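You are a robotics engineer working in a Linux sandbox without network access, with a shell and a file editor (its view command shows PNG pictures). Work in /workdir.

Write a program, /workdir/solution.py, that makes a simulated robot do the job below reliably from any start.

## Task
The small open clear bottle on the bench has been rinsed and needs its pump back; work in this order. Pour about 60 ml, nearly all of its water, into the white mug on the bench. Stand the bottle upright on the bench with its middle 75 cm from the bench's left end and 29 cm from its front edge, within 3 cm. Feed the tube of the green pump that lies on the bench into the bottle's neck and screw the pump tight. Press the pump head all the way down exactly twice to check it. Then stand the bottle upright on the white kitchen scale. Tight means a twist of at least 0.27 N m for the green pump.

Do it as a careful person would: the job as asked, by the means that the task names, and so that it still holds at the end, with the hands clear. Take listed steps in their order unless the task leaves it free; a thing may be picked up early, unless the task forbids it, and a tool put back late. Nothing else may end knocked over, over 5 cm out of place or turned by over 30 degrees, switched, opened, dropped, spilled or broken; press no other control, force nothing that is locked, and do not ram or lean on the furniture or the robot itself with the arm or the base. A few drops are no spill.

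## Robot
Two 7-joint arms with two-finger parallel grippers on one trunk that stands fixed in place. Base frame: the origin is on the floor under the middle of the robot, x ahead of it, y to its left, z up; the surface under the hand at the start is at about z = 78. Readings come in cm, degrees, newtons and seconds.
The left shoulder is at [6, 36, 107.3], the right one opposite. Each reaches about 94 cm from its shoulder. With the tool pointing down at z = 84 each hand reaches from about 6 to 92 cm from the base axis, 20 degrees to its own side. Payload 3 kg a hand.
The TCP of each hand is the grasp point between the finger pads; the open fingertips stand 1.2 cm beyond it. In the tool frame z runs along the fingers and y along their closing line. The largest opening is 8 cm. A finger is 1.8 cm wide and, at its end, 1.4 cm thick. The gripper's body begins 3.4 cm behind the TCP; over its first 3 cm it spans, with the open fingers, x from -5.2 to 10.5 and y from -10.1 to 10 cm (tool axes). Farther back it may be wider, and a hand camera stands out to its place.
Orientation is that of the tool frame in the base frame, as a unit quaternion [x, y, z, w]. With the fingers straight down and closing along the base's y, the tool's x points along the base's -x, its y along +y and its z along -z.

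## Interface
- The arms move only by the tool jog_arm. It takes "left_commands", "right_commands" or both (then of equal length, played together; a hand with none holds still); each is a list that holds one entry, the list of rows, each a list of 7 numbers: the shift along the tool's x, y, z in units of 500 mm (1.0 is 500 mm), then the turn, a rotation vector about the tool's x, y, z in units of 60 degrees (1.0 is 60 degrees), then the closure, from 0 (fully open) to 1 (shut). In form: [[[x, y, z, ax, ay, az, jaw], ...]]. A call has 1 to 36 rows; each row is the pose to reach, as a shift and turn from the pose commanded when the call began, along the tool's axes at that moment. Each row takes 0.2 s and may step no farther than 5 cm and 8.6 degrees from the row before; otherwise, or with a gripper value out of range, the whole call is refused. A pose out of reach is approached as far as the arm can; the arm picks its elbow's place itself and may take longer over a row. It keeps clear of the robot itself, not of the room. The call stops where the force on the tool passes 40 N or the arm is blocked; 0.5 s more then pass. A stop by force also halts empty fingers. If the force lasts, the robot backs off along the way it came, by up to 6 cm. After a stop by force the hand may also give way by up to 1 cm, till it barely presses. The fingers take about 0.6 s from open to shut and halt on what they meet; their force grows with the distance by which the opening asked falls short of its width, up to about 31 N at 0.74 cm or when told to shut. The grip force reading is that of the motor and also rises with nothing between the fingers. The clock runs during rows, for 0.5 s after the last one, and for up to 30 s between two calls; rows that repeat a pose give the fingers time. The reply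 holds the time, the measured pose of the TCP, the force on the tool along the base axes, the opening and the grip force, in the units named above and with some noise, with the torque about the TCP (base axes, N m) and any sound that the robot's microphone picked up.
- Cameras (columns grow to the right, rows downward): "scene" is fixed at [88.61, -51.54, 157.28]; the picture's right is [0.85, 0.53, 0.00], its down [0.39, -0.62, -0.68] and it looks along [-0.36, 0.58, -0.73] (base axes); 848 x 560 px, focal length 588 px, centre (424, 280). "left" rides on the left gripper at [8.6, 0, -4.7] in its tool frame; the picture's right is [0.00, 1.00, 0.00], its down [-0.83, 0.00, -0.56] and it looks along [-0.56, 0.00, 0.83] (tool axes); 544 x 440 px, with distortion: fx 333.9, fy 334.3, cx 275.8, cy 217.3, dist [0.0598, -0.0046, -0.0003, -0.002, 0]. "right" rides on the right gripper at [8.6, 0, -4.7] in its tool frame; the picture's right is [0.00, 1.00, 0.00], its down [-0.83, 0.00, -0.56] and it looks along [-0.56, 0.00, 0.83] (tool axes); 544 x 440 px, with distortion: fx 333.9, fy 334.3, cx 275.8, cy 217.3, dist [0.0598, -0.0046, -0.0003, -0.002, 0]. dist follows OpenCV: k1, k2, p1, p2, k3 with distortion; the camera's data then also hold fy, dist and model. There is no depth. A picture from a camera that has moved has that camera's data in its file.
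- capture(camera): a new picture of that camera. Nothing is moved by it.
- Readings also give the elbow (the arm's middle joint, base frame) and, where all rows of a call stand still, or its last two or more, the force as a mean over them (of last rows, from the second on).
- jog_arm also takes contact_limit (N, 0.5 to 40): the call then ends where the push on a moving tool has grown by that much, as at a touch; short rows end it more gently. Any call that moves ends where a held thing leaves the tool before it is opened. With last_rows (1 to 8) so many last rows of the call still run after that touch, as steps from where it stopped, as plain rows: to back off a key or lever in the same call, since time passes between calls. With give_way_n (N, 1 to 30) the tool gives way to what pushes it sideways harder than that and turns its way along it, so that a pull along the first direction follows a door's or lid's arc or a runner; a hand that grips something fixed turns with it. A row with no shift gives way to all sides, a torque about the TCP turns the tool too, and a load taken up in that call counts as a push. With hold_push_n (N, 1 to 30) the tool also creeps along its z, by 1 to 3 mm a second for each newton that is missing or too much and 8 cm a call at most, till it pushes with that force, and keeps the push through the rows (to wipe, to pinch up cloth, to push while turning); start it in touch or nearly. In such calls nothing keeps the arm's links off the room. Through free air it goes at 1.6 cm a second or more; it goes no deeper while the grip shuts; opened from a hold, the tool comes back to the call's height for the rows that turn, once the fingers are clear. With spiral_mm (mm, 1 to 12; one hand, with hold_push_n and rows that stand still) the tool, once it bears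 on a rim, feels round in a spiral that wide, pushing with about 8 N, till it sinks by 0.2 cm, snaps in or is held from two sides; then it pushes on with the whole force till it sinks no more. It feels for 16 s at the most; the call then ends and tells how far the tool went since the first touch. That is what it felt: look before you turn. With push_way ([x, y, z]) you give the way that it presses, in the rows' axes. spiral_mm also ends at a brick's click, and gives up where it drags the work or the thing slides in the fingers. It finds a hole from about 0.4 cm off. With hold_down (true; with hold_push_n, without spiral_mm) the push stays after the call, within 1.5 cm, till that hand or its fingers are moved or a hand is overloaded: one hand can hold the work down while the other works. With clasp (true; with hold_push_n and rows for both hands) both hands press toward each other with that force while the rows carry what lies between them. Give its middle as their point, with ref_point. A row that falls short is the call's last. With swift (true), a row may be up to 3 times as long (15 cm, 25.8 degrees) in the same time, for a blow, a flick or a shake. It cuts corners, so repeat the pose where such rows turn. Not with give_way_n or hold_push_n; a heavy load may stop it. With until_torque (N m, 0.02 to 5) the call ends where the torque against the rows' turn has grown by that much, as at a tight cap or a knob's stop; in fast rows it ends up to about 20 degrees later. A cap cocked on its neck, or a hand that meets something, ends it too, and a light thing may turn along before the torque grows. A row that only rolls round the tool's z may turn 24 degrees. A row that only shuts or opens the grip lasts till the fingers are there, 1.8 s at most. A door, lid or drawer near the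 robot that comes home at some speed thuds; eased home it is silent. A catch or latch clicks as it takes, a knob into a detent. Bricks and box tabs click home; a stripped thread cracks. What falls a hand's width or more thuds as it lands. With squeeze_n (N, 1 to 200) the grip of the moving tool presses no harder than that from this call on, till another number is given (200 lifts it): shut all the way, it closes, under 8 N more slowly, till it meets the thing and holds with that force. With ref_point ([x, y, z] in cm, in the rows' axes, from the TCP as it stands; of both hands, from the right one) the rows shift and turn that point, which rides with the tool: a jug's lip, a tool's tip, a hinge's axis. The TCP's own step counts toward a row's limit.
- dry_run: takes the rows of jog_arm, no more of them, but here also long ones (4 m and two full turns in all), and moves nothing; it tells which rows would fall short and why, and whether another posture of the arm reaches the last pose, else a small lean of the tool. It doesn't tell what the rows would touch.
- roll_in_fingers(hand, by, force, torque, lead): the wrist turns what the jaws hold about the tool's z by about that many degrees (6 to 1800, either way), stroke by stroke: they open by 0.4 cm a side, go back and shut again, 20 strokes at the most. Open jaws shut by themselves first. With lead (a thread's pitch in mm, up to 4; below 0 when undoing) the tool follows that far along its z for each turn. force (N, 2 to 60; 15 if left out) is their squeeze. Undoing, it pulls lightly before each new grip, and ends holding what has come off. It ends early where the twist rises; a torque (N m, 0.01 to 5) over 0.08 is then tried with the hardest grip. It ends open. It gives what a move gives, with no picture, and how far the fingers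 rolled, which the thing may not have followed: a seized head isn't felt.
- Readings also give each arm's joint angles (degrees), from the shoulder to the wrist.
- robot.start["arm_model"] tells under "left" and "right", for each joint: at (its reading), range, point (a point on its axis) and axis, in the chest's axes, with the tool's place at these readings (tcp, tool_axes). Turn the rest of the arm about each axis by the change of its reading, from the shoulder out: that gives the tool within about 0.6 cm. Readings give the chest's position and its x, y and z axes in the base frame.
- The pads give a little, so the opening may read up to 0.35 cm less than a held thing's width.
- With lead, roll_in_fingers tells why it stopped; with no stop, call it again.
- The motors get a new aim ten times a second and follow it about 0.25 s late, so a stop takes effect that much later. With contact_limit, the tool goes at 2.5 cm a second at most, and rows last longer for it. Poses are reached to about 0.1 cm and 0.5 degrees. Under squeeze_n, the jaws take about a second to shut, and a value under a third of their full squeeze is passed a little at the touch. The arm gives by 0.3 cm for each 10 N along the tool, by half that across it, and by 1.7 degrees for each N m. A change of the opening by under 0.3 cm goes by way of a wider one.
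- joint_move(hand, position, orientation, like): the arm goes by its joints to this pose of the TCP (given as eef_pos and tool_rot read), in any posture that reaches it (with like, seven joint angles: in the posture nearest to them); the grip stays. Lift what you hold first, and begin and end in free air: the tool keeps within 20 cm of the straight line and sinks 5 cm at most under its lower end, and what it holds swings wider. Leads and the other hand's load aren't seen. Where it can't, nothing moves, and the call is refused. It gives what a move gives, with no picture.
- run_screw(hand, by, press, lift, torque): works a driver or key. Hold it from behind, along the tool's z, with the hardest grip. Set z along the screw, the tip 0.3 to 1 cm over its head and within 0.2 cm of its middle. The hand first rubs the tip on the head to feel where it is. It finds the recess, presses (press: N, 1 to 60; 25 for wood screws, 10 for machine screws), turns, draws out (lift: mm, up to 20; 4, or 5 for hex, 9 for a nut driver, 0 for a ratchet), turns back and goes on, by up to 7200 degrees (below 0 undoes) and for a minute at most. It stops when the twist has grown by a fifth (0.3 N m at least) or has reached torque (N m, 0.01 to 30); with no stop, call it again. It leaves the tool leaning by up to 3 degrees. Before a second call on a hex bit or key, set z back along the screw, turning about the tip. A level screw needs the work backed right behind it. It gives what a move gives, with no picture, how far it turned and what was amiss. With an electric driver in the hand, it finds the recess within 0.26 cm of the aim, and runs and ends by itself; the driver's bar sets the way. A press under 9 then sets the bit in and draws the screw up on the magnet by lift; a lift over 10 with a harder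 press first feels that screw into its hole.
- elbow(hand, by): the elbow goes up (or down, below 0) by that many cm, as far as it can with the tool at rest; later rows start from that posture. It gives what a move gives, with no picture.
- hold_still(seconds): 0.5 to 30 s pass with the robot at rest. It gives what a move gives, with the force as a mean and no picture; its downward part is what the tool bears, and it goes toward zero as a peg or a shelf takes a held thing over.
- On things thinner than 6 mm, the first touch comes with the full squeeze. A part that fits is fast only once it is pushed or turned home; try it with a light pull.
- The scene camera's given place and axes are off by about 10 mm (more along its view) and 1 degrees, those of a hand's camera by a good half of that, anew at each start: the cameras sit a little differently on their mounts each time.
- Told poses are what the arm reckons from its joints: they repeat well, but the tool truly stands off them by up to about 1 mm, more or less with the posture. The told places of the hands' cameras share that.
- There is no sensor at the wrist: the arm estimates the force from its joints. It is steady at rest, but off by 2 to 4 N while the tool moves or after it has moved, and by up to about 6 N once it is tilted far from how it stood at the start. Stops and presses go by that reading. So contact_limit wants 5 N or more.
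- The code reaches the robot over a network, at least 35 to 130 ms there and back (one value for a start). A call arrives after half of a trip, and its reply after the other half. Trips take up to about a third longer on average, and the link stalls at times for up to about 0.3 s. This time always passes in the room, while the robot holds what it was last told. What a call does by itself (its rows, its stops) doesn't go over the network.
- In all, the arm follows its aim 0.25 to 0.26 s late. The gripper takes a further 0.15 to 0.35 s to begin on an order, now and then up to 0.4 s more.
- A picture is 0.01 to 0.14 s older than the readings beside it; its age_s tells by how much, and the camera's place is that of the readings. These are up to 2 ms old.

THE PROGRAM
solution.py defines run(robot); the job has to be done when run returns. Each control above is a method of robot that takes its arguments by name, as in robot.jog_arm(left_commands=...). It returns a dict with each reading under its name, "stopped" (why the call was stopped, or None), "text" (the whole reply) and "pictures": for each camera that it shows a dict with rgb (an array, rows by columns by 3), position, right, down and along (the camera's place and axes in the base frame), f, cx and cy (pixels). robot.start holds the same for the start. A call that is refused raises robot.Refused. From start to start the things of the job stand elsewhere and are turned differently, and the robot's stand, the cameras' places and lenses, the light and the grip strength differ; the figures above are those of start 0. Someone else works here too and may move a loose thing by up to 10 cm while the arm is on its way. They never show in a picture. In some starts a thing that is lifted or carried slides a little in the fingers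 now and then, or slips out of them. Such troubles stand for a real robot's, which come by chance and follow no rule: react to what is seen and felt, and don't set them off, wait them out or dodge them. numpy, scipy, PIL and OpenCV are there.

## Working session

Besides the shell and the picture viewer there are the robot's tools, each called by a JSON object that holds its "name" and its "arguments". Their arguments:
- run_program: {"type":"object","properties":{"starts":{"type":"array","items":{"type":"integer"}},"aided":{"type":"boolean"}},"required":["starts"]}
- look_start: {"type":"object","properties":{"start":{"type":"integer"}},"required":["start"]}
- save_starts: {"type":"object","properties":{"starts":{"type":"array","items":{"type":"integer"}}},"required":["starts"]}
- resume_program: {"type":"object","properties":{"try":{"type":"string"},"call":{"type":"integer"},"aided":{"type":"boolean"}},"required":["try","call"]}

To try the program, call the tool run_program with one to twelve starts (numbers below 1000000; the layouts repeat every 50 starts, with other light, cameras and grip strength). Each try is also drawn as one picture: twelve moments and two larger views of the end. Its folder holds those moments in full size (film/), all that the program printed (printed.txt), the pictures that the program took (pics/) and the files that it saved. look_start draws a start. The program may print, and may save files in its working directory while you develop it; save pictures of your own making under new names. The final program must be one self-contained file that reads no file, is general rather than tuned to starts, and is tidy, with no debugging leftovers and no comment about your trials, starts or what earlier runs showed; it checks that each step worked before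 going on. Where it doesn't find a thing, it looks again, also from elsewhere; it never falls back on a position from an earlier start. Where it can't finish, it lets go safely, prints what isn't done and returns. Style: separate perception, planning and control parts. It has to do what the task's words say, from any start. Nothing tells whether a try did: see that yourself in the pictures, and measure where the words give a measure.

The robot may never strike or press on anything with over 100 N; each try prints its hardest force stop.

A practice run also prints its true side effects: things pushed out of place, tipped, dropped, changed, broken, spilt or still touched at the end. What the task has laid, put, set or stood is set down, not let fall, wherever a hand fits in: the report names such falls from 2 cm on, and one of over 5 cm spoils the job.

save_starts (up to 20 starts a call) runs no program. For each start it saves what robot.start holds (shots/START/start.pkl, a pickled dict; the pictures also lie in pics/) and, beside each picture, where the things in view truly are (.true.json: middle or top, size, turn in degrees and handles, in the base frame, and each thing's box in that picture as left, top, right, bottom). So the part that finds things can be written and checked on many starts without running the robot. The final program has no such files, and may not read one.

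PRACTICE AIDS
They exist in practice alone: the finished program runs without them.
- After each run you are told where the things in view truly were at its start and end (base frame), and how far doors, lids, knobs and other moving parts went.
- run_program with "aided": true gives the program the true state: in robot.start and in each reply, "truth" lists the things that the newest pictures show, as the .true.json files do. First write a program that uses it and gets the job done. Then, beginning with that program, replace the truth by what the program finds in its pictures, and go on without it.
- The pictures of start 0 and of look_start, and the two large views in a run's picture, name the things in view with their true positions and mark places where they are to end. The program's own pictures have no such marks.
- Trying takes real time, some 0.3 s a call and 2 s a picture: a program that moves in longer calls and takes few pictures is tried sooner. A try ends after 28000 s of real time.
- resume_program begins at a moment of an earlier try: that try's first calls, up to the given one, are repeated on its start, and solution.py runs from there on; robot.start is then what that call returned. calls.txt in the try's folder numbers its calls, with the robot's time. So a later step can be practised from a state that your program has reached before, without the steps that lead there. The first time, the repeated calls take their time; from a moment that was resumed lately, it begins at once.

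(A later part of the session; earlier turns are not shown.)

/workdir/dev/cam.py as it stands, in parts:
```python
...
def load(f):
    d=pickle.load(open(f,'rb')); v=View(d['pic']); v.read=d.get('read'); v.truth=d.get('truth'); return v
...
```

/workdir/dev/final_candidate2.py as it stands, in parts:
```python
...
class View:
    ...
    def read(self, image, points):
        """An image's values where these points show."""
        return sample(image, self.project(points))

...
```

```bash
cd /workdir && cp dev/final_candidate2.py solution.py && python - <<'EOF'
import pickle,glob,numpy as np
D=pickle.load(open(sorted(glob.glob('runs/043*'))[-1]+'/D.pk','rb'))
for d in D: print('%-9s yR %.1f yL %.2f L %.2f R %.2f rel %s b %s f %.0f %.0f op %.2f %.2f'%(d[0],d[1],d[2],d[3],d[4],d[5]-d[6],d[6],d[7],d[8],d[9],d[10]),d[11],d[12])
EOF
```

```text
start     yR 95.7 yL -60.09 L 0.18 R -0.21 rel -186.0 b 120.0 f 0 40 op 4.67 3.69 [1.7, 2.2, 0.8] [-0.8, 3.3, 2.0]
open back yR 97.9 yL -59.98 L 0.18 R -0.07 rel nan b nan f 0 40 op 4.67 3.69 [1.9, 2.4, 0.7] [-0.8, 3.1, 1.7]
open back yR 100.4 yL -60.09 L 0.17 R -0.12 rel nan b nan f 0 40 op 4.67 3.69 [2.3, 3.2, 0.8] [-0.7, 3.0, 1.7]
open back yR 103.4 yL -60.09 L 0.26 R -0.15 rel nan b nan f 0 40 op 4.67 3.69 [0.5, 2.6, -0.5] [-0.4, 3.1, 1.7]
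open back yR 105.6 yL -60.09 L 0.23 R -0.03 rel nan b nan f 0 40 op 4.67 3.69 [2.0, 3.0, -0.7] [0.0, 3.1, 1.9]
open back yR 107.9 yL -60.09 L 0.21 R 0.12 rel nan b nan f 0 40 op 4.67 3.69 [2.8, 2.8, -0.4] [-0.4, 3.1, 1.8]
open back yR 110.7 yL -60.09 L 0.22 R 0.10 rel nan b nan f 0 40 op 4.67 3.69 [3.5, 2.2, -0.1] [-0.4, 3.4, 1.9]
open back yR 113.5 yL -60.09 L 0.22 R 0.08 rel nan b nan f 0 40 op 4.67 3.69 [3.3, 1.6, 1.5] [-0.2, 3.2, 2.1]
open back yR 115.6 yL -60.09 L 0.14 R 0.03 rel nan b nan f 0 40 op 4.67 3.69 [2.8, 1.5, 1.8] [0.1, 3.4, 2.1]
open back yR 118.3 yL -60.09 L 0.07 R -0.04 rel nan b nan f 0 40 op 4.67 3.69 [2.7, 2.4, 0.2] [0.2, 3.9, 2.7]
open back yR 120.5 yL -60.09 L 0.12 R 0.12 rel nan b nan f 0 40 op 4.67 3.69 [2.9, 2.0, 0.1] [0.0, 4.1, 2.4]
open on   yR 118.1 yL -60.09 L 0.06 R 0.16 rel nan b nan f 0 40 op 4.67 3.69 [3.4, 2.2, 0.9] [0.0, 4.4, 2.3]
open on   yR 115.9 yL -60.02 L 0.10 R -0.13 rel nan b nan f 0 40 op 4.67 3.69 [1.3, 2.9, -0.2] [0.0, 3.6, 2.5]
open on   yR 113.3 yL -60.09 L -0.02 R -0.11 rel nan b nan f 0 40 op 4.67 3.69 [1.0, 3.7, 0.5] [0.1, 3.5, 2.8]
open on   yR 110.7 yL -60.09 L 0.01 R -0.05 rel nan b nan f 0 40 op 4.67 3.69 [1.6, 3.1, 1.1] [0.0, 3.3, 2.6]
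open on   yR 108.4 yL -60.09 L -0.01 R -0.11 rel nan b nan f 0 40 op 4.67 3.69 [0.9, 2.4, 0.4] [0.2, 3.4, 2.5]
open on   yR 105.6 yL -60.09 L 0.00 R -0.12 rel nan b nan f 0 40 op 4.67 3.69 [2.0, 0.8, 0.8] [0.3, 3.4, 2.7]
open on   yR 103.4 yL -60.09 L -0.04 R -0.09 rel nan b nan f 0 40 op 4.67 3.69 [1.5, 1.6, 1.7] [0.1, 3.4, 2.9]
open on   yR 100.7 yL -60.09 L -0.01 R -0.06 rel nan b nan f 0 40 op 4.67 3.69 [2.0, 1.6, 2.0] [0.5, 3.7, 2.9]
open on   yR 98.4 yL -59.98 L -0.05 R -0.14 rel nan b nan f 0 40 op 4.67 3.69 [0.8, 2.2, 1.8] [0.7, 3.5, 3.1]
open on   yR 95.8 yL -60.02 L 0.04 R -0.25 rel nan b nan f 0 40 op 4.67 3.69 [1.7, 0.7, 1.5] [0.7, 3.2, 2.5]
open on   yR 93.1 yL -60.09 L -0.10 R -0.23 rel nan b nan f 0 40 op 4.67 3.69 [1.8, 1.6, 1.4] [1.1, 3.3, 2.1]
open on   yR 90.4 yL -60.09 L -0.03 R -0.08 rel nan b nan f 0 41 op 4.67 3.69 [2.4, 1.8, 2.6] [0.6, 3.1, 1.7]
open on   yR 88.3 yL -60.09 L -0.05 R -0.16 rel nan b nan f 0 40 op 4.67 3.69 [1.3, 1.1, 1.9] [0.9, 3.3, 1.8]
open on   yR 85.6 yL -60.09 L -0.04 R -0.38 rel nan b nan f 0 41 op 4.67 3.69 [0.4, 2.5, 1.6] [0.9, 3.1, 2.0]
open on   yR 83.1 yL -60.09 L 0.02 R -0.34 rel nan b nan f 0 40 op 4.67 3.69 [0.4, 3.2, 1.9] [0.4, 2.9, 1.9]
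open on   yR 80.9 yL -60.09 L 0.07 R -0.33 rel nan b nan f 0 40 op 4.67 3.69 [1.2, 4.2, 1.8] [0.3, 2.9, 1.8]
open on   yR 78.2 yL -60.09 L 0.06 R -0.22 rel nan b nan f 0 40 op 4.67 3.69 [2.1, 3.7, 1.4] [0.5, 3.1, 1.7]
open on   yR 76.0 yL -60.09 L 0.03 R -0.35 rel nan b nan f 0 40 op 4.67 3.69 [1.8, 4.3, 2.0] [0.6, 3.0, 1.3]
open on   yR 73.2 yL -60.09 L 0.10 R -0.45 rel nan b nan f 0 40 op 4.67 3.69 [0.5, 3.8, 1.9] [0.9, 3.1, 1.3]
open on   yR 70.7 yL -60.09 L 0.03 R -0.42 rel nan b nan f 0 40 op 4.67 3.69 [1.1, 3.1, 2.6] [1.1, 3.2, 1.1]
open back yR 73.1 yL -60.09 L 0.05 R -0.29 rel nan b nan f 0 40 op 4.67 3.69 [1.4, 3.0, 2.2] [1.2, 3.0, 1.2]
open back yR 75.6 yL -60.09 L 0.04 R -0.24 rel nan b nan f 0 41 op 4.67 3.69 [1.6, 3.0, 1.9] [0.9, 3.1, 1.7]
open back yR 78.3 yL -60.09 L 0.06 R -0.37 rel nan b nan f 0 40 op 4.67 3.69 [1.4, 3.3, 2.3] [0.6, 2.9, 1.7]
open back yR 80.5 yL -60.09 L 0.15 R -0.34 rel nan b nan f 0 40 op 4.67 3.69 [0.9, 2.6, 2.0] [-0.1, 2.9, 1.4]
open back yR 82.9 yL -60.09 L 0.05 R -0.35 rel nan b nan f 0 40 op 4.67 3.69 [-0.3, 2.9, 2.3] [0.3, 3.2, 1.2]
open back yR 85.6 yL -60.09 L 0.13 R -0.30 rel nan b nan f 0 40 op 4.67 3.69 [0.8, 3.2, 2.7] [-0.1, 3.3, 1.2]
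open back yR 87.8 yL -60.02 L 0.12 R -0.20 rel nan b nan f 0 40 op 4.67 3.69 [1.5, 3.0, 1.1] [-0.5, 3.4, 1.0]
open back yR 90.7 yL -60.09 L 0.12 R -0.18 rel nan b nan f 0 40 op 4.67 3.69 [1.6, 4.4, 0.1] [-0.5, 3.1, 1.0]
open back yR 93.0 yL -60.09 L 0.04 R -0.06 rel nan b nan f 0 40 op 4.67 3.69 [2.6, 3.4, 0.6] [0.1, 3.1, 1.1]
open back yR 95.6 yL -60.02 L 0.14 R -0.15 rel nan b nan f 0 40 op 4.67 3.69 [1.8, 4.1, 2.1] [-0.3, 3.1, 1.0]
grip      yR 95.6 yL -60.09 L 0.14 R -0.13 rel -186.0 b 120.0 f 27 40 op 2.77 3.69 [1.9, 3.9, 2.1] [0.0, 3.1, 1.2]
back0     yR 97.5 yL -59.51 L 0.47 R -0.45 rel -187.0 b 121.0 f 27 40 op 2.77 3.69 [2.0, 3.6, 2.0] [1.1, 2.8, 1.8]
back0     yR 100.0 yL -59.26 L 0.55 R -0.54 rel -186.0 b 121.0 f 27 40 op 2.77 3.69 [2.0, 1.6, 2.2] [0.6, 3.8, 1.9]
back0     yR 102.2 yL -59.33 L 0.64 R -0.40 rel -184.0 b 121.0 f 27 40 op 2.77 3.69 [1.0, 1.2, 3.2] [1.7, 3.9, 2.1]
back0     yR 104.9 yL -59.26 L 0.75 R -0.39 rel -182.0 b 121.0 f 27 40 op 2.77 3.69 [1.2, 2.0, 3.0] [0.8, 3.6, 2.7]
back0     yR 107.5 yL -59.44 L 0.72 R -0.58 rel -179.0 b 121.0 f 27 40 op 2.77 3.69 [-0.3, 2.8, 3.2] [0.6, 3.3, 2.6]
back0     yR 110.0 yL -59.51 L 0.60 R -0.56 rel -177.0 b 121.0 f 27 40 op 2.77 3.69 [0.6, 1.5, 2.6] [-0.5, 4.1, 2.7]
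back0     yR 112.6 yL -59.51 L 0.48 R -0.39 rel -174.0 b 121.0 f 27 40 op 2.77 3.69 [-1.4, 1.5, 1.7] [1.2, 4.1, 2.7]
back0     yR 115.0 yL -59.62 L 0.47 R -0.35 rel -172.0 b 121.0 f 27 40 op 2.77 3.69 [0.0, 1.0, 0.8] [0.7, 3.5, 2.6]
back0     yR 118.0 yL -59.73 L 0.41 R -0.31 rel -169.0 b 121.0 f 27 40 op 2.77 3.69 [-1.4, 1.5, 2.8] [1.8, 2.7, 2.6]
back0     yR 120.0 yL -59.80 L 0.40 R -0.21 rel -167.0 b 121.0 f 27 40 op 2.77 3.69 [-1.2, 1.5, 2.2] [2.3, 3.2, 2.4]
on0       yR 118.5 yL -60.52 L -0.03 R 0.19 rel -167.0 b 120.0 f 27 40 op 2.77 3.69 [1.8, 1.3, 2.2] [-0.2, 2.3, 2.6]
on0       yR 115.9 yL -60.45 L -0.11 R 0.16 rel -170.0 b 120.0 f 27 40 op 2.77 3.69 [1.3, 0.8, 1.0] [-0.9, 3.7, 2.5]
on0       yR 113.6 yL -60.38 L 0.17 R 0.05 rel -172.0 b 120.0 f 27 40 op 2.77 3.69 [0.3, 2.8, 2.3] [-0.6, 2.6, 2.5]
on0       yR 111.3 yL -60.57 L -0.03 R 0.15 rel -174.0 b 120.0 f 27 40 op 2.77 3.69 [-0.2, 0.3, 0.8] [1.0, 4.1, 2.5]
on0       yR 108.8 yL -60.57 L -0.32 R 0.24 rel -177.0 b 120.0 f 27 40 op 2.77 3.69 [0.6, 0.5, 1.4] [1.4, 4.9, 2.4]
on0       yR 106.4 yL -60.82 L -0.43 R 0.29 rel -178.0 b 119.0 f 28 41 op 2.77 3.69 [0.6, -0.4, 1.5] [0.9, 3.9, 2.4]
on0       yR 104.2 yL -60.86 L -0.17 R 0.55 rel -180.0 b 119.0 f 27 40 op 2.77 3.69 [3.0, 1.0, 1.8] [-1.3, 3.6, 2.2]
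on0       yR 101.5 yL -60.93 L -0.26 R 0.44 rel -183.0 b 119.0 f 27 40 op 2.77 3.69 [3.4, 2.7, 1.8] [-2.1, 3.0, 2.0]
on0       yR 99.1 yL -60.82 L -0.24 R 0.40 rel -185.0 b 119.0 f 27 40 op 2.77 3.69 [2.7, 1.5, 0.4] [-1.5, 3.0, 2.0]
on0       yR 96.6 yL -60.82 L -0.33 R 0.31 rel -186.0 b 119.0 f 27 41 op 2.77 3.69 [1.5, 2.7, 1.4] [-1.2, 3.3, 2.1]
back1     yR 97.8 yL -59.80 L 0.08 R -0.28 rel -186.0 b 120.0 f 27 40 op 2.77 3.69 [1.0, 2.1, 2.2] [1.1, 3.0, 1.5]
back1     yR 99.9 yL -59.22 L 0.57 R -0.53 rel -185.0 b 121.0 f 28 40 op 2.77 3.69 [2.9, 1.0, 2.2] [0.1, 3.6, 1.5]
back1     yR 102.5 yL -59.19 L 0.63 R -0.45 rel -182.0 b 121.0 f 27 40 op 2.77 3.69 [2.5, 0.3, 1.8] [-0.3, 3.9, 2.3]
back1     yR 104.8 yL -59.40 L 0.58 R -0.42 rel -180.0 b 121.0 f 27 40 op 2.77 3.69 [3.1, 1.2, 1.2] [-0.6, 3.6, 2.1]
back1     yR 107.6 yL -59.44 L 0.38 R -0.19 rel -177.0 b 121.0 f 26 40 op 2.77 3.69 [2.2, 2.1, 0.8] [0.6, 3.8, 1.9]
back1     yR 110.1 yL -59.44 L 0.46 R -0.19 rel -175.0 b 121.0 f 27 40 op 2.77 3.69 [3.4, 0.8, 1.0] [-0.4, 3.6, 2.0]
back1     yR 112.6 yL -59.62 L 0.33 R -0.16 rel -172.0 b 121.0 f 27 40 op 2.77 3.69 [1.6, 2.1, 2.0] [1.2, 3.7, 2.1]
back1     yR 115.1 yL -59.62 L 0.30 R -0.17 rel -170.0 b 121.0 f 27 40 op 2.77 3.69 [-0.2, 1.8, 2.3] [2.0, 4.3, 2.2]
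back1     yR 118.0 yL -59.69 L 0.22 R -0.13 rel -167.0 b 121.0 f 27 40 op 2.77 3.69 [-0.4, 2.4, 0.9] [1.3, 4.5, 1.6]
back1     yR 120.2 yL -59.80 L 0.25 R -0.21 rel -164.0 b 120.0 f 27 40 op 2.77 3.69 [-0.2, 2.2, 1.3] [1.8, 4.3, 2.2]
on1       yR 118.4 yL -60.38 L 0.05 R 0.16 rel -166.0 b 120.0 f 27 40 op 2.77 3.69 [0.1, 2.9, 1.2] [0.8, 3.7, 2.5]
on1       yR 116.1 yL -60.34 L 0.20 R 0.11 rel -168.0 b 120.0 f 27 39 op 2.77 3.69 [1.2, 2.4, 0.5] [-1.8, 4.0, 3.0]
on1       yR 113.6 yL -60.52 L -0.05 R 0.19 rel -170.0 b 120.0 f 27 40 op 2.77 3.69 [0.7, 2.0, 0.7] [-1.2, 3.4, 3.1]
on1       yR 111.4 yL -60.57 L -0.03 R 0.11 rel -173.0 b 120.0 f 27 40 op 2.77 3.69 [-0.5, 2.1, 0.0] [-0.6, 3.6, 2.0]
on1       yR 108.7 yL -60.50 L -0.05 R 0.14 rel -175.0 b 120.0 f 27 40 op 2.77 3.69 [0.1, 3.1, 1.1] [-0.6, 4.4, 2.3]
on1       yR 106.2 yL -60.57 L -0.24 R 0.28 rel -178.0 b 120.0 f 28 40 op 2.77 3.69 [0.8, 1.1, 1.8] [-0.2, 5.3, 2.0]
on1       yR 103.9 yL -60.64 L -0.28 R 0.39 rel -179.0 b 119.0 f 26 40 op 2.77 3.69 [2.6, -0.5, 1.4] [0.5, 5.4, 1.0]
on1       yR 101.6 yL -60.86 L -0.23 R 0.45 rel -181.0 b 119.0 f 27 40 op 2.77 3.69 [1.6, -1.2, 0.8] [1.2, 5.3, 1.2]
on1       yR 98.8 yL -60.82 L -0.40 R 0.41 rel -184.0 b 119.0 f 27 40 op 2.77 3.69 [3.0, 0.5, 1.2] [-0.3, 6.4, 1.5]
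on1       yR 96.5 yL -61.04 L -0.30 R 0.48 rel -186.0 b 119.0 f 27 40 op 2.77 3.69 [2.7, 2.3, 0.3] [-0.6, 4.9, 1.1]
back2     yR 97.8 yL -59.80 L 0.50 R -0.56 rel -186.0 b 120.0 f 27 40 op 2.77 3.69 [0.6, 2.9, 0.1] [0.4, 4.2, 2.1]
back2     yR 99.7 yL -59.33 L 0.71 R -0.63 rel -185.0 b 121.0 f 28 40 op 2.77 3.69 [1.1, 2.9, 1.7] [-1.5, 4.4, 2.3]
back2     yR 102.5 yL -59.26 L 0.55 R -0.65 rel -182.0 b 121.0 f 27 40 op 2.77 3.69 [-1.3, 3.3, 1.5] [0.7, 4.2, 2.3]
back2     yR 104.8 yL -59.33 L 0.59 R -0.53 rel -180.0 b 121.0 f 27 40 op 2.77 3.69 [-1.2, 1.6, 1.0] [1.1, 4.1, 2.4]
back2     yR 107.5 yL -59.44 L 0.65 R -0.46 rel -177.0 b 121.0 f 27 40 op 2.77 3.69 [0.7, 0.8, 1.3] [-0.9, 2.8, 2.5]
back2     yR 110.2 yL -59.51 L 0.55 R -0.32 rel -175.0 b 121.0 f 27 40 op 2.77 3.69 [-0.7, 1.0, 1.2] [1.1, 3.6, 1.8]
back2     yR 112.6 yL -59.62 L 0.43 R -0.34 rel -172.0 b 121.0 f 27 40 op 2.77 3.69 [-0.3, 1.1, 0.8] [0.3, 3.0, 2.1]
back2     yR 115.1 yL -59.51 L 0.46 R -0.36 rel -170.0 b 121.0 f 27 40 op 2.77 3.69 [-1.8, -0.1, 2.3] [1.9, 3.1, 1.5]
back2     yR 117.7 yL -59.80 L 0.29 R -0.27 rel -166.0 b 120.0 f 26 40 op 2.77 3.69 [-1.6, 0.6, 1.9] [1.1, 3.9, 2.2]
back2     yR 120.2 yL -59.80 L 0.34 R -0.22 rel -164.0 b 120.0 f 27 40 op 2.77 3.69 [-1.2, 1.8, 0.8] [1.7, 3.4, 2.6]
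on2       yR 118.4 yL -60.34 L -0.09 R 0.22 rel -165.0 b 120.0 f 27 40 op 2.77 3.69 [0.2, 2.4, 1.3] [0.6, 4.1, 2.2]
on2       yR 116.1 yL -60.38 L -0.04 R 0.21 rel -168.0 b 120.0 f 26 40 op 2.77 3.69 [2.2, 1.5, -0.8] [-1.1, 4.0, 2.4]
on2       yR 113.6 yL -60.45 L -0.12 R 0.29 rel -170.0 b 120.0 f 27 40 op 2.77 3.69 [2.0, 2.8, 0.2] [-0.6, 3.6, 1.7]
on2       yR 111.1 yL -60.57 L 0.00 R 0.21 rel -173.0 b 120.0 f 27 40 op 2.77 3.69 [0.0, 3.6, 1.0] [0.3, 3.9, 2.3]
on2       yR 108.5 yL -60.57 L -0.32 R 0.33 rel -175.0 b 120.0 f 26 40 op 2.77 3.69 [2.9, 1.2, 0.9] [-0.9, 4.4, 1.7]
on2       yR 106.3 yL -60.68 L -0.33 R 0.38 rel -177.0 b 120.0 f 27 40 op 2.77 3.69 [0.6, 1.2, 1.1] [1.2, 5.0, 0.9]
on2       yR 104.0 yL -60.82 L -0.33 R 0.45 rel -179.0 b 119.0 f 27 40 op 2.77 3.69 [1.2, 0.1, 2.1] [0.8, 5.8, 1.4]
on2       yR 101.6 yL -61.04 L -0.41 R 0.36 rel -181.0 b 119.0 f 27 40 op 2.77 3.69 [1.9, 1.8, 1.0] [-0.8, 4.5, 1.3]
on2       yR 98.9 yL -60.82 L -0.24 R 0.21 rel -183.0 b 119.0 f 27 40 op 2.77 3.69 [1.8, 1.4, 0.6] [0.1, 4.2, 1.2]
on2       yR 96.6 yL -61.04 L -0.41 R 0.43 rel -186.0 b 119.0 f 27 40 op 2.77 3.69 [3.2, 2.2, 0.8] [-1.2, 4.6, 0.9]
further   yR 93.7 yL -60.68 L -0.13 R 0.19 rel -186.0 b 119.0 f 27 40 op 2.77 3.69 [2.1, 3.4, 2.2] [-0.7, 5.4, 1.7]
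further   yR 91.7 yL -61.04 L -0.38 R 0.38 rel -186.0 b 119.0 f 26 39 op 2.77 3.69 [0.3, 2.1, 3.0] [0.9, 4.9, 1.2]
further   yR 88.8 yL -60.64 L -0.15 R 0.28 rel -186.0 b 119.0 f 26 40 op 2.77 3.69 [1.3, 2.4, 3.0] [0.6, 4.2, 1.7]
further   yR 86.5 yL -61.11 L -0.36 R 0.47 rel -187.0 b 119.0 f 27 40 op 2.77 3.69 [2.1, 2.8, 3.1] [-0.9, 2.8, 0.4]
further   yR 84.2 yL -61.11 L -0.44 R 0.33 rel -187.0 b 119.0 f 26 40 op 2.77 3.69 [1.5, 3.3, 2.1] [-0.5, 2.0, 0.2]
further   yR 81.6 yL -61.04 L -0.44 R 0.38 rel -187.0 b 119.0 f 27 40 op 2.77 3.69 [3.0, 4.4, 2.0] [-1.1, 1.4, 0.1]
further   yR 79.1 yL -61.11 L -0.37 R 0.25 rel -186.0 b 119.0 f 26 41 op 2.77 3.69 [1.7, 4.2, 2.2] [-0.5, 1.7, 0.5]
further   yR 76.3 yL -60.75 L -0.05 R -0.12 rel -186.0 b 119.0 f 28 40 op 2.77 3.69 [2.8, 6.2, 2.0] [-1.4, 1.1, 0.9]
further   yR 73.8 yL -60.52 L -0.07 R -0.07 rel -187.0 b 120.0 f 28 40 op 2.77 3.69 [2.0, 4.7, 3.1] [0.2, 1.9, 1.4]
further   yR 71.0 yL -60.64 L 0.03 R -0.08 rel -186.0 b 119.0 f 27 40 op 2.77 3.69 [2.5, 5.3, 3.0] [-0.9, 2.2, 2.4]
back3     yR 72.4 yL -59.62 L 0.46 R -0.62 rel -186.0 b 120.0 f 28 41 op 2.77 3.69 [0.7, 5.1, 2.4] [-0.5, 2.5, 1.9]
back3     yR 75.0 yL -59.51 L 0.60 R -0.67 rel -187.0 b 121.0 f 27 40 op 2.77 3.69 [1.9, 3.9, 2.0] [-1.0, 2.0, 2.1]
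back3     yR 77.4 yL -59.40 L 0.66 R -0.68 rel -186.0 b 121.0 f 26 40 op 2.77 3.69 [1.6, 1.6, 1.3] [-0.6, 3.5, 1.4]
back3     yR 79.9 yL -59.26 L 0.58 R -0.43 rel -184.0 b 121.0 f 27 40 op 2.77 3.69 [3.1, 1.0, 1.8] [0.3, 3.7, 1.4]
back3     yR 82.3 yL -59.33 L 0.66 R -0.68 rel -182.0 b 121.0 f 28 39 op 2.77 3.69 [2.1, 1.9, 2.7] [-0.8, 3.1, 1.4]
back3     yR 85.0 yL -59.33 L 0.62 R -0.68 rel -179.0 b 121.0 f 27 40 op 2.77 3.69 [2.2, 2.0, 2.4] [-0.5, 4.1, 1.1]
back3     yR 87.5 yL -59.44 L 0.69 R -0.66 rel -177.0 b 121.0 f 27 40 op 2.77 3.69 [0.9, 1.9, 1.0] [-1.8, 3.7, 1.1]
back3     yR 89.9 yL -59.51 L 0.52 R -0.59 rel -174.0 b 121.0 f 28 40 op 2.77 3.69 [1.7, 1.9, 1.3] [-0.3, 3.4, 1.3]
back3     yR 92.8 yL -59.73 L 0.30 R -0.37 rel -171.0 b 120.0 f 27 40 op 2.77 3.69 [0.0, 1.3, 1.1] [0.8, 3.2, 1.6]
back3     yR 95.2 yL -59.80 L 0.35 R -0.39 rel -168.0 b 120.0 f 27 40 op 2.77 3.69 [0.8, 0.7, 2.6] [0.7, 3.5, 2.6]
back3     yR 97.8 yL -59.80 L 0.30 R -0.31 rel -166.0 b 120.0 f 27 40 op 2.77 3.69 [-0.1, 0.1, 2.5] [1.5, 3.3, 1.9]
back3     yR 100.5 yL -59.98 L 0.29 R -0.23 rel -163.0 b 120.0 f 27 40 op 2.77 3.69 [-0.2, 1.6, 3.3] [0.8, 2.9, 1.6]
back3     yR 102.9 yL -59.98 L 0.25 R -0.22 rel -161.0 b 120.0 f 27 40 op 2.77 3.69 [1.2, 1.8, 2.9] [-1.2, 2.8, 1.5]
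back3     yR 105.5 yL -60.09 L 0.15 R -0.16 rel -158.0 b 120.0 f 27 40 op 2.77 3.69 [0.6, 2.4, 2.5] [0.8, 3.3, 0.9]
open      yR 105.5 yL -60.09 L 0.10 R -0.07 rel -158.0 b 120.0 f 0 40 op 4.67 3.69 [2.4, 3.2, 2.4] [-0.3, 2.3, 1.0]
```

```bash
cd /workdir && md5sum solution.py dev/final_candidate2.py && wc -l solution.py && python -c "import ast;ast.parse(open('solution.py').read());print('ok')" && grep -nE "open\(|pickle|np\.load|imread|imwrite|truth|savez|\.save\(" solution.py; grep -niE "start [0-9]|trial|earlier run|debug|TODO" solution.py; sed -n 1,40p solution.py
```

```text
f2ced355387ce83cec9159a8fed52f86  solution.py
f2ced355387ce83cec9159a8fed52f86  dev/final_candidate2.py
1765 solution.py
ok
"""Empties the clear bottle into the mug, screws its pump back on, tests the pump and stands the bottle on the scale.

Lengths are in cm and angles in degrees, in the base frame. A pose is (place of the TCP, matrix of the tool's axes).
"""
import itertools
from collections import namedtuple

import cv2
import numpy as np
from scipy.ndimage import binary_fill_holes
from scipy.optimize import minimize
from scipy.spatial.transform import Rotation


# --------------------------------------------------------------------------------------------------------------------
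# Geometry and camera model
# --------------------------------------------------------------------------------------------------------------------

X, Y, Z = np.eye(3)
BENCH_Z = 78.0


def unit(v):
    v = np.asarray(v, float)
    return v / np.linalg.norm(v, axis=-1, keepdims=True)


def turn(axis, degrees):
    return Rotation.from_rotvec(np.radians(degrees) * unit(axis)).as_matrix()


def heading(degrees):
    """Level unit vector(s) at these angles from the base's x."""
    a = np.radians(degrees)
    return np.stack([np.cos(a), np.sin(a), np.zeros_like(a)], -1)


def bearing(v):
    return float(np.degrees(np.arctan2(v[1], v[0])))
```

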